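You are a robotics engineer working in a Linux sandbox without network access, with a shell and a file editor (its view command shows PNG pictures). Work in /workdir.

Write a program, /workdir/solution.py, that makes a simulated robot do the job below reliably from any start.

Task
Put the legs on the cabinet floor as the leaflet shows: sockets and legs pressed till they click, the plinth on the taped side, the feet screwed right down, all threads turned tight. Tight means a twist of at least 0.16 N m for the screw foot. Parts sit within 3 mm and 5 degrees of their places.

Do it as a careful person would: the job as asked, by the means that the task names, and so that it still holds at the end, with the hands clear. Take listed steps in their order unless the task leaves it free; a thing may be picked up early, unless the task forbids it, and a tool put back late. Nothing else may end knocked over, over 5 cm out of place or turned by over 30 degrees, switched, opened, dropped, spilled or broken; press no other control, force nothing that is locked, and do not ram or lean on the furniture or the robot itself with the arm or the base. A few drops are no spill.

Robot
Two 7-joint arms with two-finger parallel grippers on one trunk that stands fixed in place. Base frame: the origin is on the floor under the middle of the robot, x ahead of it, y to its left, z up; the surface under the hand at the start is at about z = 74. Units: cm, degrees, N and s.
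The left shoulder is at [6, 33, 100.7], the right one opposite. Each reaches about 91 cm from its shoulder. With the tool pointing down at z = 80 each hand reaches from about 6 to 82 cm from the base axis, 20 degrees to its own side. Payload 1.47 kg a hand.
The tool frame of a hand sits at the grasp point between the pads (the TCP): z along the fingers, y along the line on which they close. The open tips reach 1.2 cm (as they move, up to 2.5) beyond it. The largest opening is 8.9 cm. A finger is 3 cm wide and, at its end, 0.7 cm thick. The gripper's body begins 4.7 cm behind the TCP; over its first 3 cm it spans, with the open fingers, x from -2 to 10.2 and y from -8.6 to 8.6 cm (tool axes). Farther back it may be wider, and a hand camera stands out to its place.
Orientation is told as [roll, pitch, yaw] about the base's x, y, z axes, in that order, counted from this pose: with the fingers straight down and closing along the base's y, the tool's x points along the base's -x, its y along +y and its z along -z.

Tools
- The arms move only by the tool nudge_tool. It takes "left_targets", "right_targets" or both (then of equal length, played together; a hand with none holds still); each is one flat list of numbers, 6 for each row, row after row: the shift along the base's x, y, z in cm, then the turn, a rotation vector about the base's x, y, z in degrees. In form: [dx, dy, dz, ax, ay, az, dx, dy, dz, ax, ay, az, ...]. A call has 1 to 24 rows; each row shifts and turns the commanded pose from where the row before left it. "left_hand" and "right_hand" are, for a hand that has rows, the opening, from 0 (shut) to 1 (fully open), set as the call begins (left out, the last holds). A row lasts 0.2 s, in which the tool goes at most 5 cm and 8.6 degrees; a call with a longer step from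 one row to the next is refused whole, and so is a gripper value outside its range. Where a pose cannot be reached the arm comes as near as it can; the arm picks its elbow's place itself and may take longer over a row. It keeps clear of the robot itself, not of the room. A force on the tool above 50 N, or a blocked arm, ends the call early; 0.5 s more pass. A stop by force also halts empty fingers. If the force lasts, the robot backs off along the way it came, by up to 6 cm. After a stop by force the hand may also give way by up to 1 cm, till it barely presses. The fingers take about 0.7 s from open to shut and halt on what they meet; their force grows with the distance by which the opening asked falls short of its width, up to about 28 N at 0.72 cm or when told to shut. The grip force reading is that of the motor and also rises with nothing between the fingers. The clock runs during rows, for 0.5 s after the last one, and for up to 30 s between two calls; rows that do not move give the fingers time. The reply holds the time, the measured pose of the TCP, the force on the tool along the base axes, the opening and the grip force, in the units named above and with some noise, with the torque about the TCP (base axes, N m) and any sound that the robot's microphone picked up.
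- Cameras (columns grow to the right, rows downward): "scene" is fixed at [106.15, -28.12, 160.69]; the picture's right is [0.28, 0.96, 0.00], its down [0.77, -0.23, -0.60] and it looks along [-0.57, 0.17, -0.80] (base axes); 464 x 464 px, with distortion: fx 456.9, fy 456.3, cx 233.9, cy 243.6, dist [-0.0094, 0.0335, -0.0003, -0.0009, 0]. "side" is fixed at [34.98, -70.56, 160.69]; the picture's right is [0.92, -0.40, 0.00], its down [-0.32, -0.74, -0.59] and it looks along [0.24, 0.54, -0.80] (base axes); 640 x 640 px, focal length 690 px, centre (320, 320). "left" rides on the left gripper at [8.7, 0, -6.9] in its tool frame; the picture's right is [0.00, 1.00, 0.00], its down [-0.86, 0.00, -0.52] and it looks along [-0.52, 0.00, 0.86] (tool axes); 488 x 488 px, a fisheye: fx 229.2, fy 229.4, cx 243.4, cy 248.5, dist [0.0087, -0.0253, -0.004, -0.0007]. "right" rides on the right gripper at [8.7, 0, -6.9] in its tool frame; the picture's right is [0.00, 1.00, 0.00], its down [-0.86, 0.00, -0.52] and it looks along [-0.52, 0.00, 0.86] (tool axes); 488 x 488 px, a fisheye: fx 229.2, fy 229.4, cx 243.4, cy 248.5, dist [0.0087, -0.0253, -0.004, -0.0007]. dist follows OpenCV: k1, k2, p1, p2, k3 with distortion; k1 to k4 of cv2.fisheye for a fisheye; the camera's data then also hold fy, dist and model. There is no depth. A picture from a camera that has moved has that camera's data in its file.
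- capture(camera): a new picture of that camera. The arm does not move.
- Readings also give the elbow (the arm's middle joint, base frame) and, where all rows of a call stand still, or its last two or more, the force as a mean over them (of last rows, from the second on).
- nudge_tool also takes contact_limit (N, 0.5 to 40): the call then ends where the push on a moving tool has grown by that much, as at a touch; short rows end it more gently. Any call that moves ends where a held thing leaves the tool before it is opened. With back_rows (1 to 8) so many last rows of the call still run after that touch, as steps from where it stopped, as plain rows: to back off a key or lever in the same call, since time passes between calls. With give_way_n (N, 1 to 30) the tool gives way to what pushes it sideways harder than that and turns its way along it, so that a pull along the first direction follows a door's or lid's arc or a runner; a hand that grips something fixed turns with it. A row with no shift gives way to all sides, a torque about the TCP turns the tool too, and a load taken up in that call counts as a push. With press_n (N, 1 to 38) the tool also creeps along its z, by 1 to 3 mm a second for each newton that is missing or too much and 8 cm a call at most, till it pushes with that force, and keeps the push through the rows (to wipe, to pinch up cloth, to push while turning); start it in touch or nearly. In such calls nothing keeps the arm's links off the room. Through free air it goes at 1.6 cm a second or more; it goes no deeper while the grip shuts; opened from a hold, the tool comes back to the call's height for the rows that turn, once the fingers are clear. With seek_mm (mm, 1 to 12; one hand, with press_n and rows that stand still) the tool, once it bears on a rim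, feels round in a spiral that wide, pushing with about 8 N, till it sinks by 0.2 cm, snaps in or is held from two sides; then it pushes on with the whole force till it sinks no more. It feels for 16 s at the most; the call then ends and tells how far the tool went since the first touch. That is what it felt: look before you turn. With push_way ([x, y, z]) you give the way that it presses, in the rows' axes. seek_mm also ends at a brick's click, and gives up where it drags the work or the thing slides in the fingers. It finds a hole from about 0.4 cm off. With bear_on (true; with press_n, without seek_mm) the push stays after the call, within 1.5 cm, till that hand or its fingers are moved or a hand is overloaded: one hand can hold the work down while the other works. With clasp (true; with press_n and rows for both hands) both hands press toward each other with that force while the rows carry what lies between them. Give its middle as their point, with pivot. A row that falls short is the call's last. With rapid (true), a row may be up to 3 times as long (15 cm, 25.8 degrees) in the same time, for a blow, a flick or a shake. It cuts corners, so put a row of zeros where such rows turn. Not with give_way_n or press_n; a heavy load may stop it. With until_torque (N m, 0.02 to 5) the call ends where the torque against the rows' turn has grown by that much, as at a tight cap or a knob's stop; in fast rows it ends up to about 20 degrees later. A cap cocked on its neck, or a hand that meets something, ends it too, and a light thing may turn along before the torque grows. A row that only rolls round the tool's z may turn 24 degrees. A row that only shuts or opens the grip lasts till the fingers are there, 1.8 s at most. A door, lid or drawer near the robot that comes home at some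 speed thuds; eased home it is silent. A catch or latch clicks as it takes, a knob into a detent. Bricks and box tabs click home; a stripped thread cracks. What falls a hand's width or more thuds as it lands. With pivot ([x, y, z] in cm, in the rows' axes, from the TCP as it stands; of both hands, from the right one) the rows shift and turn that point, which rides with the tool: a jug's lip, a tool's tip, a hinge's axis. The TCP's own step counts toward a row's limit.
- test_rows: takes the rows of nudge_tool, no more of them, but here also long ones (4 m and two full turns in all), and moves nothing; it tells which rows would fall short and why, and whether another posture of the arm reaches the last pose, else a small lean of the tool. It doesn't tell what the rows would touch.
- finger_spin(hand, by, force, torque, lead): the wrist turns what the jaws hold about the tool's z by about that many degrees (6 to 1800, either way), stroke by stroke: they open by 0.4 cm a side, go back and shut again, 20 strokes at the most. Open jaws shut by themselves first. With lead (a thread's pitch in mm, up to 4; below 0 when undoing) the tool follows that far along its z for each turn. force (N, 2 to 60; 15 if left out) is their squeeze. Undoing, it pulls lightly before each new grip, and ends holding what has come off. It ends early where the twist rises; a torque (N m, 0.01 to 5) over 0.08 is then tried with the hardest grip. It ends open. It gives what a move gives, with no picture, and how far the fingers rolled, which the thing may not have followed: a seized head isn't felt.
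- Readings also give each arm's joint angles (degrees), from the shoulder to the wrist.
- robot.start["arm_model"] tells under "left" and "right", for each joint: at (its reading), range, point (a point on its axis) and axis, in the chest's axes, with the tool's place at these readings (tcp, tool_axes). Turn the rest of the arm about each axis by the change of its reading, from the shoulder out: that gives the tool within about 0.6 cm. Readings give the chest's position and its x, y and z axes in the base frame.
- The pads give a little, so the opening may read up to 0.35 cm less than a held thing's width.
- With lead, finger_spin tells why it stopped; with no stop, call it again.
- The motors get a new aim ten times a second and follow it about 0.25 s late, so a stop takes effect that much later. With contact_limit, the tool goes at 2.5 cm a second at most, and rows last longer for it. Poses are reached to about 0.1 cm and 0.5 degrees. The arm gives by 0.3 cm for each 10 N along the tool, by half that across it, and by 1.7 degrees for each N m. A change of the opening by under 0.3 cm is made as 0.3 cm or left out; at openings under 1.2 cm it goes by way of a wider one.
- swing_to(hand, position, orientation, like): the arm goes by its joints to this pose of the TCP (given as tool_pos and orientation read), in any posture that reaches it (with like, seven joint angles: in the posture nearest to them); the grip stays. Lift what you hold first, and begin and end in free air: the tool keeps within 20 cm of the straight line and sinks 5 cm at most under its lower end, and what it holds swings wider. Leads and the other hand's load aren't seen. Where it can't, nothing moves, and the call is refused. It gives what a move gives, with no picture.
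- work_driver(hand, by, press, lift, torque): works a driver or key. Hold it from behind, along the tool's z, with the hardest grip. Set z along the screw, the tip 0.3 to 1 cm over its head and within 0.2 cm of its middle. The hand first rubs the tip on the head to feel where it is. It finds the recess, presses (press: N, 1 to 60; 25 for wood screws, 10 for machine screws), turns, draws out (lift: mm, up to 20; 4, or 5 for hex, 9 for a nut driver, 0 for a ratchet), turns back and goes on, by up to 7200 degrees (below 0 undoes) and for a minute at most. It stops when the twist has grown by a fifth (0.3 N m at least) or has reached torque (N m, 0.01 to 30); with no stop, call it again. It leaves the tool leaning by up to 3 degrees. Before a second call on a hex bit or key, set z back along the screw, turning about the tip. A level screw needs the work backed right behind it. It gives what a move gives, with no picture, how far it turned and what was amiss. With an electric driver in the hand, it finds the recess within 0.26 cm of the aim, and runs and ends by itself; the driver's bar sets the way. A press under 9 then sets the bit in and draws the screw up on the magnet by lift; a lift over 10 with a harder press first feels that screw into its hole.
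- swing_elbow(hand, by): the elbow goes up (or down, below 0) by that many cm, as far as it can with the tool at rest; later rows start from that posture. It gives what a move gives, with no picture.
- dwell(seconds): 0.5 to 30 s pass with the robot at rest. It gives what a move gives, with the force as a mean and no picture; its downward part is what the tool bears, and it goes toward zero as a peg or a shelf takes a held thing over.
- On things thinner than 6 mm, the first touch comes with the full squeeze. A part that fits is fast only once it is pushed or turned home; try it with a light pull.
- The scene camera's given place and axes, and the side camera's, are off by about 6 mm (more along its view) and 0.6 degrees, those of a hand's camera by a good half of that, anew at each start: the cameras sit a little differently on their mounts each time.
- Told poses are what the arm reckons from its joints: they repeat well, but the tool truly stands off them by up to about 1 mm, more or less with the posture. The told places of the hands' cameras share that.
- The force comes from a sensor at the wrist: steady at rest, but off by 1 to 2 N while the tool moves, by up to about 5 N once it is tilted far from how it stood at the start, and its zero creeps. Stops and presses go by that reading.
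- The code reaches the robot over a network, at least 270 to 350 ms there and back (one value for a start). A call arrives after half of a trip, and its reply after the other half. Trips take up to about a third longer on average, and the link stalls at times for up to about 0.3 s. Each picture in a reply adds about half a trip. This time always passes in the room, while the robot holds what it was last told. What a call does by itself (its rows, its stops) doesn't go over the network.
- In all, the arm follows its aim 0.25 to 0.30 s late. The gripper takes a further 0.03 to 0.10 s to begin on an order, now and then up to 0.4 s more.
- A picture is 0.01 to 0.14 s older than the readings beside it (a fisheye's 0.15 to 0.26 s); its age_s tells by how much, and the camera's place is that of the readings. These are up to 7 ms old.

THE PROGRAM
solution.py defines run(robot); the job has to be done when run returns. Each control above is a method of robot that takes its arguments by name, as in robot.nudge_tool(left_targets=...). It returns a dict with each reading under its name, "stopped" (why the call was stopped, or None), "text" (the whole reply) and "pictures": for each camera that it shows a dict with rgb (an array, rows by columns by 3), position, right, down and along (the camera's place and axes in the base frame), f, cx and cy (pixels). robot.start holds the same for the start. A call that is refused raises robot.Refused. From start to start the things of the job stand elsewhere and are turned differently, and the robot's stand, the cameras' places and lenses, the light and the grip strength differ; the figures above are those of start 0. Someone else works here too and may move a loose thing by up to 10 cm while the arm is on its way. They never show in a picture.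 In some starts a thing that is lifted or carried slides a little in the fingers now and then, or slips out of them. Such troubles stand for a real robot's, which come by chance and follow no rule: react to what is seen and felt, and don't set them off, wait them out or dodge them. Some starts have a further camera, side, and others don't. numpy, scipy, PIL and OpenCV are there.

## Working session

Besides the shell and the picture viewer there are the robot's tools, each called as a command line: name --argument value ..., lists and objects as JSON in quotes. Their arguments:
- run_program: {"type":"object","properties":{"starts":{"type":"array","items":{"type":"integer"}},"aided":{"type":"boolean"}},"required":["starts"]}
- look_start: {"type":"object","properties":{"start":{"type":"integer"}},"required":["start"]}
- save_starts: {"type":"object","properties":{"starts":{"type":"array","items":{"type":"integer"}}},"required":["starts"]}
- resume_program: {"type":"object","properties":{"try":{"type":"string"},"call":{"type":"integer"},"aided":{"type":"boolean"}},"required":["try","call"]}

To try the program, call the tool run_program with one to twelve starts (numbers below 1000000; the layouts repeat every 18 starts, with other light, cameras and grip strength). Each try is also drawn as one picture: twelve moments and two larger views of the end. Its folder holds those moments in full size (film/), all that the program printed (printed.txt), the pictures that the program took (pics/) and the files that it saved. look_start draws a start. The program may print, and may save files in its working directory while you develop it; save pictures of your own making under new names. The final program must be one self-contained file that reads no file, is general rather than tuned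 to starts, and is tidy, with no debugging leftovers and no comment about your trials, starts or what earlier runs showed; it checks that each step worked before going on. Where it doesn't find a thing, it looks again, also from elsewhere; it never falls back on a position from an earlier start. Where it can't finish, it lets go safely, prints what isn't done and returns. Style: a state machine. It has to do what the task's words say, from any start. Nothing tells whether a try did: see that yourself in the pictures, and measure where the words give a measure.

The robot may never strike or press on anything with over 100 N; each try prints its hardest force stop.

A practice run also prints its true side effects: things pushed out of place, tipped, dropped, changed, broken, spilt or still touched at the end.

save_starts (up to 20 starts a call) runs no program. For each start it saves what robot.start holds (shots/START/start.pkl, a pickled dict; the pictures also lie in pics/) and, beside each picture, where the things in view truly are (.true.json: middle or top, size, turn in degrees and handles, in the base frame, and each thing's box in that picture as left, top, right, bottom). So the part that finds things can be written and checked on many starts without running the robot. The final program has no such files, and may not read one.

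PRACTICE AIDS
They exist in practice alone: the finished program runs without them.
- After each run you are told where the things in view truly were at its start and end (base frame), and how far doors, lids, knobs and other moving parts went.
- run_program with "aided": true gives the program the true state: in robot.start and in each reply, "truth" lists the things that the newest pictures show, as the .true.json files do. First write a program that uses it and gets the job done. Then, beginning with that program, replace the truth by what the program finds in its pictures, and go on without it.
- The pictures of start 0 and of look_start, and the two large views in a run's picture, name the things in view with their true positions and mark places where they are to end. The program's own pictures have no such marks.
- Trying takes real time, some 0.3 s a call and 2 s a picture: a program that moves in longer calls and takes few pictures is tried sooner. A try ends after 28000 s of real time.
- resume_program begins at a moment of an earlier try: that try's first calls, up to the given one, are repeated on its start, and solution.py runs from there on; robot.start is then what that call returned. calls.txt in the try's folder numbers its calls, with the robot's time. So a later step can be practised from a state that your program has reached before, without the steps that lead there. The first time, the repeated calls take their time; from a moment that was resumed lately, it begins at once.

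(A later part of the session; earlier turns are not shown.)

```bash
cd /workdir; cat dev/src/60_planning.py dev/src/70_bench.py
```

```text
# --------------------------------------------------------------------------
# Grasps and ways
# --------------------------------------------------------------------------

HOVER = 5.0
STROKE_STEP = 10 * DEG


@dataclass(eq=False)
class Grasp:
    """The tool's pose in a part's frame, the width that is held and the opening before and after."""
    tool: np.ndarray
    width: float
    opening: float
    cost: float = 0.0

    @cached_property
    def fingers(self):
        return np.concatenate([finger_points(self.opening), finger_points(self.width)])


def side_grasp(width, play, lean, lowest, corner=None, yaw=0, cost=0.0):
    """A grasp across a part's axis, leaning about the closing line.

    The pads' lowest corner is at the height lowest and that far from the axis.
    With a lean above zero the camera is on the high side.
    """
    lean *= DEG
    axes, side = turn(Y * lean) @ DOWNWARD, math.copysign(1, lean)
    if corner is None:
        corner = max(0.7, 1.5 * math.cos(lean) - 1.3 * abs(math.sin(lean)))
    tips = np.array((side * corner, 0, lowest)) + 1.5 * side * axes[:, 0]
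    tool = flat_pose(0, 0, 0, yaw * DEG) @ pose_of(tips - tip_length(width) * axes[:, 2], axes)
    return Grasp(tool, width, width + play, cost + (lean / (35 * DEG)) ** 2)


def pad_grasp(width, opening, axes, point, depth, offset, cost):
    """A grasp with this point of the part between the pads, that deep behind their tips and that far off their middle."""
    return Grasp(pose_of(point + axes @ (offset, 0, depth - tip_length(width)), axes), width, opening, cost)


def end_grasp(depth, offset, side):
    """A grasp on a leg's two end faces."""
    axes = np.array([side * Y, side * Z, X]).T
    return pad_grasp(LEG_HEIGHT, WIDEST, axes, Z * LEG_HEIGHT / 2, depth, offset, 3 - depth + abs(offset))


def lying_grasp(height, lean, side):
    """A grasp across a lying leg, that far from its lower end, leaning along it."""
    lean *= DEG
    depth = (1.15 - 1.5 * abs(math.sin(lean))) / math.cos(lean)
    return pad_grasp(2.84, 4.7, turn(Y * side * (math.pi / 2 + lean)) @ DOWNWARD, Z * height, depth, 0,
                     2 + 2 * lean ** 2 + 0.4 * abs(height - LEG_HEIGHT / 2))


LEANS = (0, 10, 15, 20, 25, 30, 35, 40, -10, -20, -30, -40)
GRASPS = {
    SOCKET: [side_grasp(3.92, 1.9, lean, 0.65, yaw=yaw) for lean in LEANS for yaw in (0, 90)],
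    LEG: [side_grasp(2.84, 2.2, lean, 4.6) for lean in LEANS]
    + [side_grasp(2.84, 2.2, lean, 4.2, 3 * math.cos(lean * DEG) - 1.15, cost=0.5) for lean in (-36, -42, -50, 45, 60)]
    + [lying_grasp(*choice) for choice in itertools.product((1.8, 3.9, 6.0), (0, 15, -15, 28, -28, 40), (1, -1))]
    + [end_grasp(0.9, 0, side) for side in (1, -1)]
    + [end_grasp(0.45, offset, side) for offset in (0, 0.5, -0.5, 0.9, -0.9) for side in (1, -1)],
    FOOT: [side_grasp(4.76, 1.6, lean, lowest, cost=0.3 * lowest) for lean in LEANS + (50, -50) for lowest in (1.2, 1.95)]
    + [pad_grasp(4.76, 6.4, turn(Y * lean * DEG) @ DOWNWARD, Z * 2.55, 0.9, 0, 3) for lean in (65, -65, 80, -80)],
    PLINTH: [side_grasp(1.52, 2.6, lean, 3.7, yaw=yaw) for lean in (0, 10, -10, 20, -20) for yaw in (0, 180)],
}
SYMMETRIES = {kind: np.array([flat_pose(0, 0, 0, index * 2 * math.pi / count) for index in range(count)])
              for kind, count in ((SOCKET, 2), (LEG, 36), (FOOT, 36), (PLINTH, 1))}


def obstacles_of(things):
    """The things' shapes, grown by how far the gripper is to keep off them, and the table."""
    margins = {PANEL: 0.0, BOARD: np.array((0.3, 0.3, 0)), LEAFLET: 1.0}
    return [TABLE] + [shape.grown(margins.get(thing.kind, 0.25)) for thing in things for shape in thing.shapes]


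def crowding(tools, grasp, obstacles):
    """A cost for each tool pose that brings the gripper near the obstacles; infinite if it would touch."""
    fingers = clearance(obstacles, carry_all(tools, grasp.fingers), 0.6)
    body = clearance(obstacles, carry_all(tools, body_points(grasp.opening)), 2.0)
    return np.where((fingers > 0.12) & (body > 0.6), 1.5 * (0.6 - fingers) + (2.0 - body), np.inf)


class Spot:
    """A place of a part, with the ways in which the arms could hold it there."""

    def __init__(self, part, obstacles, failures, site=None, grasps=None, turns=None):
        self.part, self.obstacles, self.failures, self.site = part, obstacles, failures, site
        self.grasps = grasps or GRASPS[part.kind]
        turns = SYMMETRIES[part.kind] if turns is None else turns
        self.tools = part.pose @ turns[None] @ np.array([grasp.tool for grasp in self.grasps])[:, None]
        self.strains, self.holds = {}, {}

    def strain(self, arm):
        """The arm's strain for each grasp and turn, raised near the poses that have failed."""
        if arm not in self.strains:
            strain = arm.strain(self.tools)
            for failed in (tool for who, tool in self.failures if who is arm):
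                likeness = (self.tools[..., :3, :3] * failed[:3, :3]).sum(axis=(-1, -2))
                is_near = np.linalg.norm(self.tools[..., :3, 3] - failed[:3, 3], axis=-1) < 3
                strain = strain + 6 * is_near * ramp(likeness, 2.85, 3.0)
            self.strains[arm] = strain
        return self.strains[arm]

    def hold(self, arm, index):
        """The cost and the tool pose of the best turn of this grasp."""
        if (arm, index) not in self.holds:
            costs, tools = self.strain(arm)[index].copy(), self.tools[index]
            able, grasp = np.isfinite(costs), self.grasps[index]
            if able.any():
                above = tools[able] + np.outer(np.eye(4)[2], np.eye(4)[3]) * HOVER
                costs[able] += np.maximum(crowding(tools[able], grasp, self.obstacles),
                                          crowding(above, grasp, self.obstacles))
            self.holds[arm, index] = costs.min(), tools[np.argmin(costs)]
        return self.holds[arm, index]


@dataclass(eq=False)
class Move:
    """One arm takes a part at one spot and leaves it at another."""
    cost: float
    arm: Arm = None
    grasp: Grasp = None
    start: Spot = None
    end: Spot = None
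    pick: np.ndarray = None
    place: np.ndarray = None

    @property
    def part(self):
        return self.start.part


def cheapest_move(arms, start, end, limit=np.inf):
    grasps, best = start.grasps, Move(limit)
    bounds = [(start.strain(arm)[index].min() + end.strain(arm)[index].min() + grasp.cost, arm, index)
              for arm in arms for index, grasp in enumerate(grasps)]
    for bound, arm, index in sorted(bounds, key=lambda entry: entry[0]):
        if bound >= best.cost:
            break
        cost, pick = start.hold(arm, index)
        if cost < best.cost:
            more, place = end.hold(arm, index)
            if cost + more + grasps[index].cost < best.cost:
                best = Move(cost + more + grasps[index].cost, arm, grasps[index], start, end, pick, place)
    return best if best.arm else Move(np.inf)


def cheapest_chain(arms, start, end, stops, extra=6.0):
    """The cost of getting a part from start to end, by way of a stop if that is better, and the first move."""
    first = cheapest_move(arms, start, end)
    total = first.cost
    for stop in stops if total > extra + 3 else ():
        second = cheapest_move(arms, stop, end, total - extra)
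        if second.arm:
            move = cheapest_move(arms, start, stop, total - extra - second.cost)
            if move.arm:
                total, first = move.cost + second.cost + extra, move
    return total, first


@dataclass(eq=False)
class Turning:
    """One arm turns a foot clockwise, in strokes that begin with the tool at this pose in the foot's frame."""
    arm: Arm
    grasp: Grasp
    foot: Thing
    start: np.ndarray
    stroke: float
    angle: float = 0.0
    total: float = 0.0
    is_snug: bool = False

    def arc(self, end, step, sink=0.0):
        """Tool poses from the present angle round the foot to another, sinking on the way."""
        parts = np.linspace(0, 1, max(1, math.ceil(abs(end - self.angle) / step)) + 1)[1:]
        return [self.foot.pose @ flat_pose(0, 0, -sink * part ** 0.5, -self.angle - (end - self.angle) * part) @ self.start
                for part in parts]


def best_turning(arms, foot, obstacles, failures):
    """The way to turn a foot with the longest easy stroke."""
    spot, found = Spot(foot, obstacles, failures), []
    for arm, (index, grasp) in itertools.product(arms, enumerate(GRASPS[FOOT])):
        tools, strain = spot.tools[index], spot.strain(arm)[index]
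        if carry(grasp.tool, grasp.fingers)[:, 2].min() > 1.5 or grasp.cost > 2.9 or np.isfinite(strain).sum() < 6:
            continue
        order = np.argsort(-arm.roll(tools))
        tools, costs = tools[order], (strain + crowding(tools, grasp, obstacles))[order]
        for first, last in itertools.combinations(range(len(tools)), 2):
            found.append((12 * math.log(last - first) - costs[first:last + 1].max() - grasp.cost,
                          (arm, grasp, foot, inverse(foot.pose) @ tools[first], (last - first) * STROKE_STEP)))
    best = best_of(found, -np.inf)
    if not best:
        raise Trouble("neither hand can turn a foot")
    return Turning(*best)


def best_touch(arms, part, obstacles, failures):
    """The arm, the opening and the tool pose with which the fingertips bear on the middle of a part's top."""
    width, top = {SOCKET: 2.6, LEG: 1.3}.get(part.kind, 0), max(shape.high[2] for shape in part.kind.shapes)
    grasps = [side_grasp(width, 0, lean, top, 0 if lean else 1.5) for lean in LEANS]
    spot = Spot(part, obstacles, failures, grasps=grasps, turns=SYMMETRIES[LEG])
    found = [(-spot.hold(arm, index)[0] - grasp.cost, (arm, width, spot.hold(arm, index)[1]))
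             for arm in arms for index, grasp in enumerate(grasps)]
    best = best_of(found, -np.inf)
    if not best:
        raise Trouble(f"neither hand can press the {part.kind.name}")
    return best


def route(arm, start, goal, obstacles, width, load=None, is_present=True):
    """Tool poses from start to goal: up, across as low as is free, and down.

    The load is the points of what the hand holds, in the tool's frame.
    """
    points = np.concatenate([finger_points(width), body_points(width)] + ([] if load is None else [load]))
    lowest = max(start[2, 3], goal[2, 3])
    for height in np.arange(lowest, max(lowest, 112) + 0.1, 1.5):
        for bulge in (0, 5, 10):
            up, over = (shifted(pose, Z * (height - pose[2, 3])) for pose in (start, goal))
            across = [up] + arm.sweep(up, over, is_present)
            bends = np.sin(np.linspace(0, math.pi, len(across))) * min(bulge, len(across) / 2)
            across = [arm.within_reach(shifted(pose, -X * bend)) for pose, bend in zip(across, bends)]
            ends = [min(1.2, clearance(obstacles, carry(pose, points)) - 0.05) for pose in (start, goal)]
            needs = np.full(len(across), 1.2)
            needs[[0, -1]] = ends
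            if (clearance(obstacles, carry_all(np.array(across), points), 1.3) >= needs).all():
                return paced([start] + across + [goal])
    raise Trouble(f"no free way for the {arm.side} arm")


def paced(poses):
    """The poses after the first, with more between them where a step is too long for a row."""
    rows = []
    for start, end in zip(poses, poses[1:]):
        shift, spin = end[:3, 3] - start[:3, 3], turn_between(start, end)
        count = math.ceil(max(np.linalg.norm(shift) / 3.6, np.linalg.norm(spin) / (8.3 * DEG)) - 1e-4)
        rows += [pose_of(start[:3, 3] + shift * part, turn(spin * part) @ start[:3, :3])
                 for part in np.arange(1, count + 1) / max(count, 1)]
    return rows or poses[-1:]
# --------------------------------------------------------------------------
# What is known about the bench
# --------------------------------------------------------------------------

ORDER = (SOCKET, LEG, PLINTH, FOOT)
GONE, THERE = 0.3, 0.62


class Bench:
    """The things on the table: the panel with what is fitted to it, the loose parts and the rest.

    A fitted part is known by its kind and site.  It is home once it has clicked, is tight or is right down.
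    """

    def __init__(self):
        self.panel = self.leaflet = None
        self.boards = [None, None]
        self.loose = []
        self.fitted = {}
        self.home = set()
        self.doubted = []

    @property
    def assembly(self):
        return [self.panel] + list(self.fitted.values())

    @property
    def things(self):
        return [thing for thing in self.assembly + [self.leaflet] + self.boards + self.loose if thing]

    def apart_from(self, *things):
        return [thing for thing in self.things if thing not in things]

    def open_sites(self, kind):
        return [site for site in range(len(SEATS[kind])) if (kind, site) not in self.fitted]

    def seat(self, kind, site):
        return self.panel.pose @ SEATS[kind][site]

    def rest_on(self, kind, site):
        """Where a part is left on its site; a foot stands on its thread until it is turned."""
        return shifted(self.seat(kind, site), Z * THREAD_LENGTH * (kind is FOOT))

    def move_panel(self, pose):
        motion = pose @ inverse(self.panel.pose)
        for thing in self.assembly:
            thing.pose = motion @ thing.pose

    def fit_panel(self, views, reach):
        return fit(self.assembly, views, shapes_of(self.apart_from(*self.assembly)), ON_SURFACE, reach)

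    def track_panel(self, views):
        """Fits the assembly to the views, searching for it if it has moved far.  Tells whether it was found."""
        before = self.panel.pose
        if self.fit_panel(views, 1.0) > 0.62:
            return True
        found = [(self.fit_panel(views, 0.5) + 0.05, self.panel.pose)]
        for pose in itertools.chain(*panel_places(views, 0.4)[:2]):
            if np.linalg.norm(turn_between(before, pose)) < 60 * DEG:
                self.move_panel(pose)
                found.append((self.fit_panel(views, 1.5), self.panel.pose))
        best = best_of(found, 0.55)
        self.move_panel(before if best is None else best)
        return best is not None

    def sighting(self, part, views):
        """How well the views show a part at about its pose, and how much higher than that."""
        trial = Thing(part.kind, part.pose)
        others = shapes_of(self.apart_from(part))
        score = fit([trial], nearest_views(views, part.middle, 8), others, (0.2, 0.2, 0.5, 0, 0, 0), 0.6)
        return score, trial.pose[2, 3] - part.pose[2, 3]

    def check_sites(self, views):
        """Forgets the fitted parts that are gone, and notes those that have dropped onto their sites."""
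        for key, part in list(self.fitted.items()):
            if self.sighting(part, views)[0] < GONE:
                del self.fitted[key]
                self.home.discard(key)
        kind = self.due_kind()
        for site in self.open_sites(kind) if kind else ():
            part = Thing(kind, self.rest_on(kind, site))
            score, rise = self.sighting(part, views)
            if score > THERE and rise < 0.7:
                self.fitted[kind, site] = Thing(kind, shifted(part.pose, Z * min(rise, 0) * (kind is FOOT)))

    def take_stock(self, views):
        """Finds the loose parts and their boards anew."""
        self.loose = []
        self.check_sites(views)
        known = self.assembly + [self.leaflet] * bool(self.leaflet)
        if self.open_sites(PLINTH):
            self.loose += filter(None, [find_plinth(views, shapes_of(known))])
        kinds = [kind for kind in (SOCKET, LEG, FOOT) if self.open_sites(kind)]
        self.loose += [part for part in find_parts(views, self.panel, known + self.loose, kinds)
                       if sum(math.dist(part.middle, place) < 1 for place in self.doubted) < 2]
        self.boards = [find_board(slots, self.loose, board) for slots, board in zip(BOARD_SLOTS, self.boards)]
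        for part in self.loose:
            if part.kind is SOCKET and is_in_slot(part):
                part.pose = flat_pose(*part.pose[:3, 3], yaw_of(self.boards[0].pose) + 90 * DEG)

    def confirm(self, part, views):
        """Fits a loose part to close views.  Tells whether it is where it was thought to be."""
        before, middle = part.pose, part.middle
        slack = (1.5, 1.5, 0, 0, 0, 0.2 * (part.kind is PLINTH or abs(before[2, 2]) < 0.99))
        if fit([part], views, shapes_of(self.apart_from(part)) + [TABLE], slack, 0.7) > 0.55 and gap(before, part.pose) < 0.8:
            return True
        self.doubted.append(middle)
        return False

    def note_fitted(self, part, site, is_home):
        self.loose.remove(part)
        part.pose = self.rest_on(part.kind, site)
        self.fitted[part.kind, site] = part
        if is_home:
            self.home.add((part.kind, site))

    def loosen(self, key, rise):
        """Notes that a fitted part stands too high on its site, so that it is to be taken and fitted anew."""
        part = self.fitted.pop(key)
        part.pose = shifted(part.pose, Z * rise)
        self.loose.append(part)

    def due_kind(self):
        return next((kind for kind in ORDER if self.open_sites(kind)), None)

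    def undone(self):
        counts = [(sum((kind, site) not in self.home for site in range(len(SEATS[kind]))), kind) for kind in ORDER]
        return [f"{count} x {kind.name}" for count, kind in counts if count]

    def missing(self):
        return [kind for kind in ORDER if sum(part.kind is kind for part in self.loose) < len(self.open_sites(kind))]

    def stops(self, kind, obstacles, failures):
        """Free spots on the panel where a part can be set down to be taken anew."""
        stops = []
        for rest, place in itertools.product(STOP_RESTS[kind], ((0, 0.5), (-4, 0.5), (4, 0.5), (0, 5), (0, -4))):
            for yaw in np.arange(0, 360, 20 if len(rest.yaws) > 1 else 360) * DEG:
                part = Thing(kind, self.panel.pose @ flat_pose(*place, 0, yaw) @ rest.pose)
                if clearance(obstacles, skin(part.shapes[:2], 1.5) + Z * 0.7) > 0.6:
                    stops.append(Spot(part, obstacles, failures))
        return stops

    def next_move(self, arms, kind, failures):
        """The move to make now, so that all parts of this kind get to their sites with the least strain."""
        parts, sites = [part for part in self.loose if part.kind is kind], self.open_sites(kind)
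        costs, moves = np.zeros((len(parts), len(sites))), {}
        for row, part in enumerate(parts):
            obstacles = obstacles_of(self.apart_from(part))
            start, stops = Spot(part, obstacles, failures), self.stops(kind, obstacles, failures)
            for column, site in enumerate(sites):
                end = Spot(Thing(kind, self.rest_on(kind, site)), obstacles, failures, site)
                costs[row, column], moves[row, column] = cheapest_chain(
                    arms, start, end, () if is_in_slot(part) and len(parts) > 1 else stops)
        pairs = [pair for pair in zip(*linear_sum_assignment(np.minimum(costs, 100))) if moves[pair].arm]
        return max((moves[pair] for pair in pairs), default=None,
                   key=lambda move: (not is_in_slot(move.part), move.cost))
```

```bash
cd /workdir; cat dev/src/40_finding.py; cat dev/plan.py; cat dev/sw.py
```

```text
# --------------------------------------------------------------------------
# Finding the things
# --------------------------------------------------------------------------

CELL = 0.5
AREA_X, AREA_Y = np.arange(26, 112, CELL), np.arange(-80, 70, CELL)
ON_SURFACE = (1.5, 1.5, 0, 0, 0, 0.2)


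def peaks(scores, floor, spacing):
    """The indices of a map's local maxima, best first."""
    found = np.argwhere((scores == ndimage.maximum_filter(scores, round(2 * spacing / CELL) + 1)) & (scores > floor))
    kept = []
    for index in sorted(map(tuple, found), key=lambda index: -scores[index]):
        if all(math.dist(index, other) * CELL > spacing for other in kept):
            kept.append(index)
    return kept


def panel_places(views, floor):
    """For each white square of the panel's size with wood round it, the four poses that the panel may have there."""
    white = mean_over(views, [view.whiteness for view in views], flat_grid(AREA_X, AREA_Y, PANEL_TOP))
    offsets = flat_grid(*[np.arange(-23, 23.1, CELL)] * 2, 0)
    yaws, scores = np.arange(0, 90, 4) * DEG, []
    for yaw in yaws:
        outside = np.abs(offsets @ turn(Z * yaw)).max(axis=-1) - 13.75
        inner, outer = np.abs(outside + 1.5) < 1.25, np.abs(outside - 1.5) < 1.25
        kernel = inner / inner.sum() - outer / outer.sum() + 0.5 * (outside < 0) / (outside < 0).sum()
        scores.append(cv2.filter2D(white, -1, kernel, borderType=cv2.BORDER_CONSTANT))
    return [[flat_pose(AREA_X[i], AREA_Y[j], PANEL_TOP, yaws[np.argmax(np.array(scores)[:, i, j])] + quarter * 90 * DEG)
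             for quarter in range(4)] for i, j in peaks(np.max(scores, axis=0), floor, 6)[:3]]


def find_panel(views):
    """The panel, turned as its blue tape tells."""
    tape = flat_grid(np.linspace(-0.45, 0.45, 15) * TAPE_SIZE[0], np.linspace(-0.4, 0.4, 7) * TAPE_SIZE[1], 0)
    blues, found = [ramp(view.warmth, -0.3, -0.5) for view in views], []
    for poses in panel_places(views, 0.9):
        blue = [mean_over(views, blues, carry(pose, tape + (*TAPE_MIDDLE, 0))).mean() for pose in poses]
        if max(blue) > 0.06:
            panel = Thing(PANEL, poses[np.argmax(blue)])
            found.append((fit([panel], views, [], ON_SURFACE, 1.2), panel))
    return best_of(found, 0.45)


def masks_of(views, shapes):
    return [view.is_open & view.shows_none_of([shape.grown(0.3) for shape in shapes]) for view in views]


def find_leaflet(views, panel):
    """The leaflet: a pale sheet whose lower edge ends on both sides, with wood before it."""
    white = mean_over(views, [view.whiteness for view in views], flat_grid(AREA_X, AREA_Y, TABLE_TOP),
                      masks_of(views, panel.shapes))
    offsets = flat_grid(*[np.arange(-27, 27.1, CELL)] * 2, 0)
    yaws, scores = np.arange(-60, 61, 3) * DEG, []
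    for yaw in yaws:
        behind, aside = np.moveaxis(offsets @ turn(Z * yaw), -1, 0)[:2]
        sheet, before = [(np.abs(behind - middle) < 1.5) & (np.abs(aside) < 20) for middle in (2, -2)]
        ends = (np.abs(behind - 1) < 1) & (np.abs(np.abs(aside) - 24) < 2)
        kernel = sheet / sheet.sum() - 0.5 * before / before.sum() - 0.5 * ends / ends.sum()
        scores.append(cv2.filter2D(white, -1, kernel, borderType=cv2.BORDER_CONSTANT))
    found = []
    for i, j in peaks(np.max(scores, axis=0), 0.9, 8)[:3]:
        yaw = yaws[np.argmax([score[i, j] for score in scores])]
        leaflet = Thing(LEAFLET, flat_pose(AREA_X[i], AREA_Y[j], TABLE_TOP, yaw))
        found.append((fit([leaflet], views, panel.shapes, ON_SURFACE, 2.0), leaflet))
    return best_of(found, 0.2)


def best_of(found, floor):
    score, thing = max(found, key=lambda entry: entry[0], default=(0, None))
    return thing if score > floor else None


def find_plinth(views, others):
    """The standing plinth, by its two orange rings."""
    oranges = [ramp(view.warmth, 0.65, 0.85) for view in views]
    orange = mean_over(views, oranges, flat_grid(AREA_X, AREA_Y, BOARD_TOP + RING_BOTTOM))
    radius = np.linalg.norm(flat_grid(*[np.arange(-3, 3.1, CELL)] * 2, 0), axis=-1)
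    kernel = (np.abs(radius - 1.75) < 0.4) * 1.0
    scores = cv2.filter2D(orange, -1, kernel / kernel.sum())
    rings = [np.array((AREA_X[i], AREA_Y[j])) for i, j in peaks(scores, 0.1, 5)[:4]]
    found = []
    for one, other in itertools.permutations(rings, 2):
        if abs(math.dist(one, other) - math.dist(*SITES[:2])) < 2.5:
            between = flat_pose(*(one + other) / 2, BOARD_TOP, math.atan2(*(other - one)[::-1]))
            plinth = Thing(PLINTH, between @ pose_of(-Y * RING_OFFSET))
            found.append((fit([plinth], views, others, (1.5, 1.5, 0.7, 0, 0, 0.2), 1.5), plinth))
    return best_of(found, 0.45)


@dataclass(eq=False)
class Rest:
    """A way for a part to rest on a level surface at the origin, with the yaws that look different."""
    kind: Kind
    pose: np.ndarray
    yaws: np.ndarray
    in_slot: bool = False

    @cached_property
    def probes(self):
        """For each yaw, points within the part and points in the air round it."""
        shapes = Thing(self.kind, self.pose).shapes
        inner = skin([shape.grown(-min(0.35, shape.half.min())) for shape in shapes[:2]], 1.1)
        outer = skin([shape.grown(1.1) for shape in shapes[:2]], 1.4)
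        outer = outer[(clearance(shapes, outer[:, None]) > 0.9) & (outer[:, 2] > 0.4)]
        turns = np.array([flat_pose(0, 0, 0, yaw) for yaw in self.yaws])
        return carry_all(turns, inner[inner[:, 2] > 0]), carry_all(turns, outer)


def resting(kind, tilt, turns=1, roll=0):
    part = Thing(kind, pose_of(axes=turn(Y * tilt * DEG) @ turn(Z * roll * DEG)))
    lowest = skin(part.shapes, 0.3)[:, 2].min()
    return Rest(kind, shifted(part.pose, -np.r_[part.middle[:2], lowest]), np.arange(turns) * 15 * DEG)


STOP_RESTS = {SOCKET: [resting(SOCKET, 24, 24, 90)], LEG: [resting(LEG, 0), resting(LEG, 90, 12)],
              FOOT: [resting(FOOT, 50, 24)], PLINTH: [resting(PLINTH, 0, 24)]}
RESTS = ([Rest(kind, pose_of(-Z * SLOT_DEPTHS[kind]), np.zeros(1), True) for kind in (SOCKET, LEG, FOOT)]
         + [resting(SOCKET, 0), resting(SOCKET, 110, 24), resting(SOCKET, 180), resting(FOOT, 0), resting(FOOT, 180)]
         + STOP_RESTS[SOCKET] + STOP_RESTS[LEG] + STOP_RESTS[FOOT])


def nearest_views(views, point, count):
    seeing = [view for view in views if view.sees(point[None])[0]]
    return sorted(seeing, key=lambda view: math.dist(view.eye, point))[:count]


def guesses_at(spot, grey_at, floors, kinds):
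    """Parts at rest near a spot, rated by how well they fill the space that is grey in all views."""
    across, heights = np.arange(-7.5, 7.6, CELL), np.arange(TABLE_TOP, TABLE_TOP + 12.5, CELL)
    cells = np.stack([flat_grid(spot[0] + across, spot[1] + across, z) for z in heights], axis=2)
    solid = grey_at(cells) ** 3
    shifts = flat_grid(*[np.arange(-2, 2.1, CELL)] * 2, 0).reshape(-1, 3)

    def filled(points, floor):
        index = ((points[:, None] + shifts[:, None] + (*spot, floor) - cells[0, 0, 0]) / CELL).round().astype(int)
        return solid[tuple(np.moveaxis(index.clip(0, np.array(solid.shape) - 1), -1, 0))].mean(axis=-1)

    guesses = []
    for rest, floor in itertools.product(RESTS, floors):
        if rest.kind in kinds and (floor == BOARD_TOP or not rest.in_slot):
            scores = filled(rest.probes[0], floor) - filled(rest.probes[1], floor) + 0.1 * rest.in_slot
            yaw, shift = np.unravel_index(np.argmax(scores), scores.shape)
            pose = flat_pose(*(shifts[shift] + (*spot, floor)), rest.yaws[yaw]) @ rest.pose
            guesses.append((scores.max(), Thing(rest.kind, pose), floor))
    return sorted(guesses, key=lambda guess: -guess[0])


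def groove_darkness(leg, views, others):
    """How much darker the leg is where its groove should be than beside that."""
    darker = []
    for view in views:
        rim = ring(24) * LEG_RADIUS
        facing = (rim * unit(carry(inverse(leg.pose), view.eye) - Z * GROOVE_HEIGHT)).sum(axis=1) > 0.5 * LEG_RADIUS
        bands = carry(leg.pose, rim[facing] + (GROOVE_HEIGHT + np.arange(-0.8, 0.81, 0.1))[:, None, None] * Z)
        shown = view.sees(bands[8], others)
        if shown.sum() > 2:
            light = view.read("light", view.project(bands[:, shown])).mean(axis=1)
            darker.append(1 - light[5:12].min() / np.median(light))
    return np.mean(darker) if darker else 0.0


def settle_ends(leg, views, others):
    """Turns a lying leg's pose end for end if the groove is at the other end."""
    other = Thing(LEG, turned(leg.pose, leg.pose[:3, 1] * math.pi, leg.middle))
    if groove_darkness(other, views, others) > groove_darkness(leg, views, others):
        leg.pose = other.pose


def settle_pegs(socket, views, others):
    """Turns the pose of a socket that stands on its pegs to where its ribs and its pegs show."""
    align_by_ribs(socket, views, 44)
    other = Thing(SOCKET, socket.pose @ flat_pose(0, 0, 0, 90 * DEG))
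    if peg_darkness(other, views, others) > peg_darkness(socket, views, others):
        socket.pose = other.pose


def peg_darkness(socket, views, others):
    """How dark the views are where the socket's pegs should show under its flange."""
    pegs = carry(socket.pose, skin([shape.grown(-0.15) for shape in SOCKET.shapes[3:]], 0.3))
    flange = [socket.shapes[1].grown(0.1)]
    glows = [view.read("glow", view.project(pegs[view.sees(pegs, others + flange)])) for view in views]
    return -np.concatenate(glows + [[0.3]]).mean()


def fit_resting(part, views, others, reach):
    is_tilted = abs(part.pose[2, 2]) < 0.99
    return fit([part], views, others, (1.5, 1.5, 0, 0, 0, 0.3 * is_tilted), reach)


def align_by_ribs(socket, views, span):
    """Turns a socket about its axis, by span degrees at most, to where its ribs show as bright streaks."""
    turns = np.array([flat_pose(0, 0, 0, angle * DEG) for angle in range(360)])
    points = carry(socket.pose, carry_all(turns, np.linspace(*RIB_CREST, 6)))
    streaks = np.zeros(360)
    for view in views:
        light = np.log(view.read("light", view.project(points)) + 0.1)
        ridge = light - np.maximum(np.roll(light, 7, axis=0), np.roll(light, -7, axis=0))
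        streaks += np.maximum((ridge * ~blocked(socket.shapes[:1], view.eye, points, 0.99)).mean(axis=1), 0)
    streaks = ndimage.gaussian_filter1d(streaks.reshape(4, 90).sum(axis=0), 1.5, mode="wrap")[45 - span:46 + span]
    if streaks.max() > 0.1:
        socket.pose = socket.pose @ flat_pose(0, 0, 0, (np.argmax(streaks) - span) * DEG)


def fit_in_hand(part, tool, view, others, has_touched):
    """Fits a held part to the view.  It may have slid down; a touch may have pushed it up or swivelled it."""
    steady, loose = (0.12, 0.12, 0.1, 0, 0.005, 0), (0.4, 0.12, 0.4, 0, 0.15, 0)
    trials = [(0, steady, 0.3, 0)] + [(drop, steady, 0.3, 0.12) for drop in (0.45, 0.85, 1.25)]
    trials += [(drop, loose, 1.0, 0.1) for drop in (0, -0.7)] * has_touched
    found = []
    for drop, slack, reach, doubt in trials:
        trial = Thing(part.kind, shifted(part.pose, -Z * drop))
        found.append((fit([trial], [view], others, slack, reach, tool[:3, :3]) - doubt, trial))
    part.pose = best_of(found, -1).pose
    if part.kind is SOCKET:
        align_by_ribs(part, [view], 12)


def find_parts(views, panel, known, kinds):
    """The loose sockets, legs and feet that the views show, apart from the known things."""
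    masks = masks_of(views, shapes_of(thing for thing in known if thing.kind not in (PANEL, BOARD)))
    greys = [view.greyness(panel) for view in views]

    def grey_at(points):
        return mean_over(views, greys, points, masks, 0.05)

    layers = [flat_grid(AREA_X, AREA_Y, TABLE_TOP + height) for height in (1.4, 3.2, 5.0)]
    grey = np.max([ndimage.gaussian_filter(grey_at(layer), 1.5) for layer in layers], axis=0)
    wood = mean_over(views, [ramp(view.whiteness, 0, -0.5) for view in views], layers[0], masks)
    off_panel = panel.shapes[0].distance(flat_grid(AREA_X, AREA_Y, PANEL_TOP))
    on_table = (ndimage.uniform_filter(wood, 25) > 0.3) | (off_panel < 1)
    parts = []
    for i, j in peaks(ndimage.gaussian_filter(grey, 1) * on_table, 0.55, 2.0)[:40]:
        if clearance(shapes_of(parts), np.array([layer[i, j] for layer in layers])) < 1:
            continue
        floors = [PANEL_TOP] * int(off_panel[i, j] < 1) + [TABLE_TOP, BOARD_TOP] * int(off_panel[i, j] > 0.01)
        guesses = guesses_at((AREA_X[i], AREA_Y[j]), grey_at, floors, kinds)
        near, found = nearest_views(views, layers[1][i, j], 6), []
        for kind in kinds:
            for filling, part, floor in [guess for guess in guesses if guess[1].kind is kind][:3]:
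                if filling > max(0.35, guesses[0][0] - 0.25):
                    ground = Shape((0, -200, 0), (200, 200, floor))
                    found.append((fit_resting(part, near, shapes_of(known + parts) + [ground], 0.7) + filling, part))
        part = best_of(found, 0.95)
        if part and clearance(shapes_of(parts), part.middle[None]) > 0.8:
            parts.append(part)
    for part in parts:
        others = shapes_of(thing for thing in known + parts if thing is not part)
        if part.kind is LEG and abs(part.pose[2, 2]) < 0.5:
            settle_ends(part, nearest_views(views, part.middle, 6), others)
        elif part.kind is SOCKET and part.pose[2, 2] > 0.99 and not is_in_slot(part):
            settle_pegs(part, nearest_views(views, part.middle, 10), others)
    return parts


def is_in_slot(part):
    return part.pose[2, 2] > 0.99 and abs(part.pose[2, 3] + SLOT_DEPTHS[part.kind] - BOARD_TOP) < 0.3


def find_board(slots, parts, before):
    """The board's pose that puts most of these parts into slots and, of such, lies nearest to its pose before."""
    pairs = [(np.array((x, y, 0.0)), np.r_[part.pose[:2, 3], BOARD_TOP])
             for kind, x, y in slots for part in parts if part.kind is kind and is_in_slot(part)]
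    if not pairs:
        return before
    own, seen = map(np.array, zip(*pairs))

    def laid(chosen):
        spokes, rays = own[chosen] - own[chosen].mean(axis=0), seen[chosen] - seen[chosen].mean(axis=0)
        yaw = math.atan2(np.cross(spokes, rays)[:, 2].sum(), (spokes * rays).sum())
        axes = before.pose[:3, :3] if before and len(spokes) == 1 else turn(Z * yaw)
        return pose_of(seen[chosen].mean(axis=0) - axes @ own[chosen].mean(axis=0), axes)

    found = []
    for chosen in itertools.combinations_with_replacement(range(len(pairs)), 2):
        fitting = np.linalg.norm(carry(laid(sorted(set(chosen))), own) - seen, axis=1) < 0.7
        if fitting[list(chosen)].all():
            pose = laid(fitting)
            shift = gap(pose, before.pose) + 10 * np.linalg.norm(turn_between(pose, before.pose)) if before else 0
            found.append((fitting.sum() - shift / 100, Thing(BOARD, pose)))
    return best_of(found, 0.5)
"""offline: plan whole jobs from the first stock of runs. usage: plan.py [layouts]"""
from off import *
import os,time,copy
class FakeArm(Arm):
    def __init__(s,side): s.side=side; s.outward=1 if side=='left' else -1; s.shoulder=np.array([6,33*s.outward,100.7])
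def stocks():
    f='/workdir/dev/v/stocks.pkl'; S=pickle.load(open(f,'rb')) if os.path.exists(f) else {}
    for r in sorted(glob.glob('/workdir/runs/0[1-9]*_start*/views.pkl')):
        lay=int(r.split('start')[1].split('/')[0])%18
        if lay not in S:
            L=pickle.load(open(r,'rb')); d=[d for d in L if d['tag']=='pick']
            if d: S[lay]=d[0]['things']
    for s,(m,th) in pickle.load(open('/workdir/dev/v/found.pkl','rb')).items():
        if s%18 not in S and len(th)>=15: S[s%18]=th
    pickle.dump(S,open(f,'wb')); return S
def bench_of(things):
    B=Bench(); T=[Thing(KINDS[n],p.copy()) for n,p in things]
    B.panel=T[0]; B.leaflet=([t for t in T if t.kind is LEAFLET] or [None])[0]
    B.boards=([t for t in T if t.kind is BOARD]+[None,None])[:2]; B.loose=[t for t in T if t.kind in ORDER]; return B
def lean(t): return round(np.linalg.norm(yaw_and_tilt(t)[1])/DEG)
ARMS=[FakeArm('left'),FakeArm('right')]
def simulate(B):
    out=[]
    for kind in ORDER:
        for _ in range(8):
            if not B.open_sites(kind): break
            m=B.next_move(ARMS,kind,[])
            if not m: out.append(kind.name[0]+':NONE'); break
            if m.cost>2.9 or m.end.site is None: out.append('%s%s%s c%.0f l%d>%d r%d>%d'%(kind.name[0],'-' if m.end.site is None else m.end.site,m.arm.side[0].upper(),m.cost,lean(m.pick),lean(m.place),m.arm.roll(m.pick)/DEG,m.arm.roll(m.place)/DEG))
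            if m.end.site is None: m.start.part.pose=m.end.part.pose
            else:
                B.note_fitted(m.start.part,m.end.site,True)
                if kind is FOOT:
                    try:
                        t=best_turning(ARMS,m.start.part,obstacles_of(B.apart_from(m.start.part)),[])
                        if t.stroke<2.5 or t.stroke>4.9: out.append('stroke%d l%d'%(t.stroke/DEG+.5,lean(t.start)))
                    except Trouble: out.append('stroke NONE')
    return out
if __name__=='__main__':
    S=stocks()
    for lay in [int(a) for a in sys.argv[1:]] or sorted(S):
        t=time.time(); print(lay,'; '.join(simulate(bench_of(S[lay]))),'(%.0fs)'%(time.time()-t),flush=True)
from fk import *
import sys
def swivel(side,q):
    p,t=fk(side,q); s,e,w=p[1],p[3],p[4]; a=(w-s)/np.linalg.norm(w-s); up=np.array([0,0,1.])-a*a[2]; up/=np.linalg.norm(up); out=np.cross(up,a)*(1 if side=='left' else -1)
    return np.degrees(np.arctan2((e-s)@out,(e-s)@up)),np.linalg.norm(w-s),e,t
if __name__=='__main__':
    run,side,a,b=sys.argv[1],sys.argv[2],int(sys.argv[3]),int(sys.argv[4]); last=None
    for n,sd,c,q,l in rows(run):
        if sd[0]==side and a<=n<=b:
            s,d,e,t=swivel(sd,q)
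            if last is None or abs(s-last)>2.5 or c=='swing': print(n,c,'sw %.0f d %.0f'%(s,d),'elb',np.round(e).astype(int),'tcp',np.round(t).astype(int),q.astype(int)); last=s
```

```bash
cd /workdir; cat dev/src/20_models.py; grep -n "^def \|^class " dev/src/10_geometry.py dev/src/30_camera.py; cp dev/sol.py /tmp/sol_prev.py; (timeout 3000 python dev/plan.py 7 12 15 > /tmp/plan_a.txt 2>&1 &)
```

```text
# --------------------------------------------------------------------------
# What the things and the gripper look like
# --------------------------------------------------------------------------

TABLE_TOP = 74.0
PANEL_TOP = TABLE_TOP + 1.8
BOARD_TOP = TABLE_TOP + 2.4


@dataclass(eq=False)
class Edge:
    """Points of a border.  The look is a colour channel and 1 if that is higher outside, else -1."""
    points: np.ndarray
    along: np.ndarray
    outward: np.ndarray
    look: tuple

    def facing(self, eye):
        """The part of an edge drawn on a face whose face is turned toward the eye."""
        return self.only((np.cross(self.outward, self.along) * unit(eye - self.points)).sum(axis=1) > 0.45)

    def only(self, keep):
        return Edge(self.points[keep], self.along[keep], self.outward[keep], self.look)


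DARK, DIM, GREY = ("glow", 1), ("light", 1), ("warmth", 1)
PALE, HOLE, ORANGE = ("pale", -1), ("pale", 1), ("orange", -1)


def circle_edge(middle, radius, look, count=16):
    return Edge(ring(count) * radius + middle, np.cross(Z, ring(count)), ring(count), look)


def groove_edges(radius, height, look, count=20):
    rim = ring(count)
    return [Edge(rim * radius + Z * (height + 0.08 * side), np.cross(Z, rim) * -side, np.tile(Z * side, (count, 1)), look)
            for side in (1, -1)]


def rectangle_edge(middle, length, width, look, step=1.5):
    rows = []
    for out, half, span in ((X, length / 2, width), (Y, width / 2, length), (-X, length / 2, width), (-Y, width / 2, length)):
        along, count = np.cross(Z, out), max(2, round(span / step))
        rows += [(middle + out * half + along * span * ((index + 0.5) / count - 0.5), along, out)
                 for index in range(count)]
    return Edge(*map(np.array, zip(*rows)), look)


@dataclass(eq=False)
class Kind:
    """A sort of thing: its solids, the look of their outlines and the edges on its upper faces."""
    name: str
    shapes: list
    looks: list
    edges: list


@dataclass(eq=False)
class Thing:
    kind: Kind
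    pose: np.ndarray

    @property
    def shapes(self):
        return [shape.at(self.pose) for shape in self.kind.shapes]

    @property
    def middle(self):
        return carry(self.pose, self.kind.shapes[0].centre)


def shapes_of(things):
    return [shape for thing in things for shape in thing.shapes]


# The panel's frame lies on its top, with the tape toward -y.  The first two sites are the taped ones.
SITES = [(-9.5, -7.5), (9.5, -7.5), (-9.5, 8.5), (9.5, 8.5)]
PEG_SPACING = 1.6
TAPE_MIDDLE, TAPE_SIZE = (0.0, -11.2), (12.3, 3.3)
HOLES = [(x + side * PEG_SPACING, y) for x, y in SITES for side in (1, -1)]
PANEL = Kind(
    "panel", [Shape((-14, -13.5, -1.8), (14, 13.5, 0))], [],
    [rectangle_edge((0, 0, 0), 28, 27, PALE)] + [circle_edge((x, y, 0), 0.52, HOLE, 10) for x, y in HOLES])

# The round parts stand on their origin, with z up as they are fitted.
SOCKET_HEIGHT, LEG_HEIGHT, FOOT_HEIGHT = 2.8, 7.8, 3.2
LEG_RADIUS, GROOVE_HEIGHT = 1.45, 2.75
THREAD_PITCH, THREAD_LENGTH = 0.2, 1.2
PEG_LENGTH, RIB_CREST = 1.1, ((2.1, 0, 1.0), (2.5, 0, 0.5))
SOCKET = Kind(
    "socket",
    [cylinder(1.96, 0, SOCKET_HEIGHT - 0.18), cylinder(2.88, 0, 0.35), cylinder(1.82, 0, SOCKET_HEIGHT),
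     cylinder(0.48, -PEG_LENGTH, 0, PEG_SPACING), cylinder(0.48, -PEG_LENGTH, 0, -PEG_SPACING)],
    [DARK] * 5, [circle_edge((0, 0, SOCKET_HEIGHT - 0.15), 1.47, DIM)])
LEG = Kind(
    "leg", [cylinder(1.43, 0.22, LEG_HEIGHT - 0.22), cylinder(1.25, 0, LEG_HEIGHT)],
    [GREY] * 2, [circle_edge((0, 0, LEG_HEIGHT), 0.9, DIM)] + groove_edges(1.43, GROOVE_HEIGHT, DIM))
FOOT = Kind(
    "foot", [cylinder(2.36, 2.0, FOOT_HEIGHT - 0.18), cylinder(0.8, 0, 2.0), cylinder(2.2, 2.0, FOOT_HEIGHT)],
    [DARK] * 3, [])

# The plinth stands on its origin, with x along it and the rings toward +y.
PLINTH_HEIGHT, RING_OFFSET, RING_BOTTOM, RING_TOP = 6.8, 4.45, 4.0, 5.0
PLINTH = Kind(
    "plinth",
    [Shape((-14, -0.8, 0), (14, 0.8, PLINTH_HEIGHT))]
    + [cylinder(1.92, RING_BOTTOM, RING_TOP, x, RING_OFFSET) for x, _ in SITES[:2]]
    + [Shape((x - 0.8, 0.8, RING_BOTTOM), (x + 0.8, RING_OFFSET - 1.7, RING_TOP)) for x, _ in SITES[:2]],
    [PALE, ORANGE, ORANGE], [])

# Where each kind of part belongs on the panel.
SEAT_HEIGHTS = {SOCKET: 0.0, LEG: 0.4, FOOT: 6.55}
SEATS = {kind: [pose_of((x, y, height)) for x, y in SITES] for kind, height in SEAT_HEIGHTS.items()}
SEATS[PLINTH] = [pose_of((0, SITES[0][1] - RING_OFFSET, 0))]

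# A board's frame lies on its top, with x along the rows of slots in which the parts come.
BOARD = Kind("board", [Shape((-15, -10.5, -2.4), (15, 10.5, 0))], [], [])
SLOT_DEPTHS = {SOCKET: 0.0, LEG: 1.0, FOOT: 1.7, PLINTH: 0.0}
SLOT_ROW = (-11.1, -3.7, 3.7, 11.1)
BOARD_SLOTS = ([(SOCKET, x, 4.8) for x in SLOT_ROW] + [(LEG, x, -6.0) for x in SLOT_ROW],
               [(FOOT, x, 6.2) for x in SLOT_ROW] + [(PLINTH, 0, -6.45)])

# The leaflet's frame lies at the middle of its lower edge, with x pointing behind it.
LEAFLET_LENGTH, LEAFLET_SLOPE = 29.7, 63 * DEG
LEAFLET = Kind(
    "leaflet",
    [Shape((0, -21, -0.4), (LEAFLET_LENGTH, 21, 0), pose=pose_of(axes=turn(-Y * LEAFLET_SLOPE))),
     Shape((0, -21, 0), (19.3, 21, 0.4))], [PALE, PALE], [])

TABLE = Shape((0, -200, 0), (200, 200, TABLE_TOP))

DOWNWARD = np.diag([-1.0, 1.0, -1.0])
WIDEST = 8.88
CAMERA = pose_of((8.7, 0, -6.9), np.array([[0, 1, 0], [-0.856, 0, -0.517], [-0.517, 0, 0.856]]).T)


def tip_length(width):
    """How far the fingertips reach beyond the TCP."""
    return float(np.interp(width, (0, 1.5, 3.0, 4.0, 5.3, 7.1, 8.9), (2.42, 2.48, 2.48, 2.4, 2.2, 1.83, 1.22)))


def finger_shapes(width):
    tip, inner = tip_length(width), width / 2
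    bands = ((inner, inner + 0.75, tip - 1.6, tip), (inner, inner + 1.3, tip - 4.0, tip - 1.6),
             (inner * 0.6, inner + 2.6, tip - 5.4, tip - 3.4), (0, inner + 4.2, -7.7, tip - 5.4))
    return [Shape((-1.5, min(side * near, side * far), back), (1.5, max(side * near, side * far), front))
            for near, far, back, front in bands for side in (1, -1)]


PALM = [Shape((-2.0, -5.6, -7.7), (2.0, 5.6, -4.7)), Shape((-3.0, -6.4, -11), (3.0, 6.4, -7.7))]
WRIST = [Shape((-3.9, -6.4, -15), (3.9, 6.4, -11)), cylinder(5.2, -30, -15),
         Shape((-8.5, -2.5, -19), (-3.5, 2.5, -12)), Shape((3.9, -1, -15), (9, 1, -10)),
         Shape((-1.9, -1.9, -3.6), (1.9, 1.9, 0), pose=CAMERA)]


@lru_cache(maxsize=None)
def finger_points(width):
    return skin(finger_shapes(width)[:4], 0.8)


@lru_cache(maxsize=None)
def body_points(width):
    return np.concatenate([skin(finger_shapes(width)[4:] + PALM, 1.9), skin(WRIST, 2.8)])
dev/src/10_geometry.py:25:def pose_of(place=(0, 0, 0), axes=None):
dev/src/10_geometry.py:33:def turn(vector):
dev/src/10_geometry.py:37:def turn_between(start, end):
dev/src/10_geometry.py:42:def flat_pose(x, y, z, yaw):
dev/src/10_geometry.py:46:def yaw_of(pose):
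dev/src/10_geometry.py:50:def wrap(angle, period=2 * math.pi):
dev/src/10_geometry.py:54:def unit(vector):
dev/src/10_geometry.py:58:def inverse(pose):
dev/src/10_geometry.py:62:def carry(pose, points):
dev/src/10_geometry.py:66:def shifted(pose, shift):
dev/src/10_geometry.py:70:def turned(pose, vector, about):
dev/src/10_geometry.py:75:def tilt_of(axis):
dev/src/10_geometry.py:83:def gap(a, b):
dev/src/10_geometry.py:88:def ring(count):
dev/src/10_geometry.py:93:class Shape:
dev/src/10_geometry.py:137:def cylinder(radius, bottom, top, x=0.0, y=0.0):
dev/src/10_geometry.py:141:def blocked(shapes, eye, points, reach=1.0):
dev/src/10_geometry.py:149:def near_sight(shapes, eye, target, radius):
dev/src/10_geometry.py:157:def skin(shapes, step):
dev/src/10_geometry.py:171:def clearance(shapes, points, enough=3.0):
dev/src/10_geometry.py:183:def carry_all(poses, points):
dev/src/30_camera.py:10:def ramp(values, low, high):
dev/src/30_camera.py:14:def flat_grid(xs, ys, z):
dev/src/30_camera.py:19:class Camera:
dev/src/30_camera.py:27:class View:
dev/src/30_camera.py:129:def mean_over(views, images, points, masks=None, doubt=0.2):
dev/src/30_camera.py:140:def creases(shape, eye):
dev/src/30_camera.py:165:def edges_in_view(thing, view, others):
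dev/src/30_camera.py:180:class Match:
dev/src/30_camera.py:211:def matches_of(things, views, others, reach):
dev/src/30_camera.py:220:def agreement(things, views, others=()):
dev/src/30_camera.py:227:def adjust(apply, slack, things, views, others, reach):
dev/src/30_camera.py:253:def moved(pose, values, about, axes=np.eye(3)):
dev/src/30_camera.py:257:def fit(things, views, others, slack, reach=1.0, axes=np.eye(3)):
dev/src/30_camera.py:270:def calibrate(cameras, panel, views, others):
```

```bash
cd /workdir; cat dev/tr.py dev/rep.py | head -60; grep -n "SETBACK\|TROUBLE\|  move" runs/013_start14/trace.txt | head -40 | cut -c1-220
```

```text
"""tr.py RUN : how the true things changed from view to view"""
import sys,pickle,math
L=pickle.load(open(f'/workdir/runs/{sys.argv[1]}/views.pkl','rb')); a,b=(int(x) for x in sys.argv[2:4]) if len(sys.argv)>2 else (0,9999)
seen=[]
for i,d in enumerate(L):
    new=[]
    for t in d['truth'] or []:
        if 'board' in t['name'] and 'plinth' not in t['name'] or 'leaflet' in t['name']: continue
        k=(t['name'].split()[-1] if 'plinth' not in t['name'] else 'plinth',t['centre'],t['yaw'],t['tilt'])
        if not any(k[0]==s[0] and math.dist(k[1],s[1])<0.15 and abs(k[3]-s[3])<2 and (k[0] in('leg','foot') or abs((k[2]-s[2]+180)%360-180)<1.5) for s in seen): seen.append(k); new.append(k)
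    if new and a<=i<=b: print(i,d['n'],d['tag'],d['side'][0],'; '.join('%s %s y%d t%d'%(k[0],' '.join(map(str,k[1])),k[2],k[3]) for k in new))
"""usage: rep.py RUN [grep-states] : compact report of a run's trace"""
import sys,re,glob
def lines(run): return open(f'/workdir/runs/{run}/trace.txt').read().split('\n')
def short(l,q=False):
    if not q: l=re.sub(r' q \[.*?\]','',l)
    l=l.replace(',','').replace('the force on the tool changed by as much as was asked','TOUCH').replace('it sank and bears again or is held from two sides','SANK').replace('the torque grew by the amount asked','TORQUE')
    l=re.sub(r'; the commanded pose.*?(?= the (left|right) tool went| heard|$)','',l); l=re.sub(r'stopped in row (\d+) \(\w+ hand\):',r'r\1',l); l=re.sub(r'the \w+ tool went since the first touch:','went',l)
    return re.sub(r'^ +',' ',l)
if __name__=='__main__':
    L=lines(sys.argv[1]); a,b=int(sys.argv[2]),int(sys.argv[3]); n=0
    for l in L:
        m=re.match(r'     (\d+) ',l) or re.match(r'== \w+ call (\d+)',l)
        if m: n=int(m.group(1))
        if a<=n<=b and l: print(short(l,len(sys.argv)>4)[:260])
75:  move socket right cost 7.3 site 3 (55.40 29.33 76.40 y90.1 t0.0) [54.55 29.33 79.88 y-180 l35] [76.16 -13.44 79.27 y179 l35] 1.0s
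88:  TROUBLE the right arm stopped: stopped in row 14 (right hand): the held thing left the tool; the commanded pose is now the measured one
89:  SETBACK the right arm stopped: stopped in row 14 (right hand): the held thing left the tool; the commanded pose is now the measured one
158:  move socket right cost 6.0 site 3 (71.63 0.02 77.00 y53.4 t24.0) [71.95 -0.22 80.61 y143 l16] [75.92 -13.43 79.25 y179 l40] 0.9s
194:  move socket left cost 1.8 site 2 (77.61 29.32 76.40 y90.1 t0.0) [77.23 29.32 79.82 y-180 l20] [76.82 5.56 79.22 y179 l20] 0.7s
231:  move socket left cost 0.6 site 1 (70.20 29.32 76.40 y90.1 t0.0) [70.01 29.32 79.68 y-180 l10] [60.87 -13.15 79.07 y-180 l10] 0.4s
263:  move socket left cost 0.0 site 0 (62.79 29.31 76.40 y90.1 t0.0) [62.79 29.31 79.46 y-180 l0] [61.27 6.45 78.85 y180 l0] 0.2s
291:  SETBACK the socket missed its place
309:  SETBACK the socket missed its place
327:  SETBACK the socket missed its place
351:  TROUBLE the socket is not in the fingers
352:  SETBACK the socket is not in the fingers
421:  move socket left cost 0.7 site 0 (60.05 5.78 77.00 y76.0 t24.0) [61.17 5.50 80.07 y166 l14] [60.00 5.76 79.07 y-179 l10] 0.4s
451:  SETBACK the socket missed its place
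466:  TROUBLE the socket is not in the fingers
467:  SETBACK the socket is not in the fingers
536:  move socket left cost 0.0 site 0 (60.35 5.73 76.90 y23.0 t0.0) [60.35 5.73 79.96 y113 l0] [60.20 5.76 78.85 y-179 l0] 0.2s
566:  SETBACK the socket missed its place
584:  SETBACK the socket missed its place
602:  SETBACK the socket missed its place
620:  SETBACK the socket missed its place
692:  move socket left cost 0.0 site 0 (60.35 5.95 76.90 y22.0 t0.0) [60.35 5.95 79.96 y-158 l0] [60.19 5.77 78.85 y91 l0] 0.2s
722:  SETBACK the socket missed its place
```

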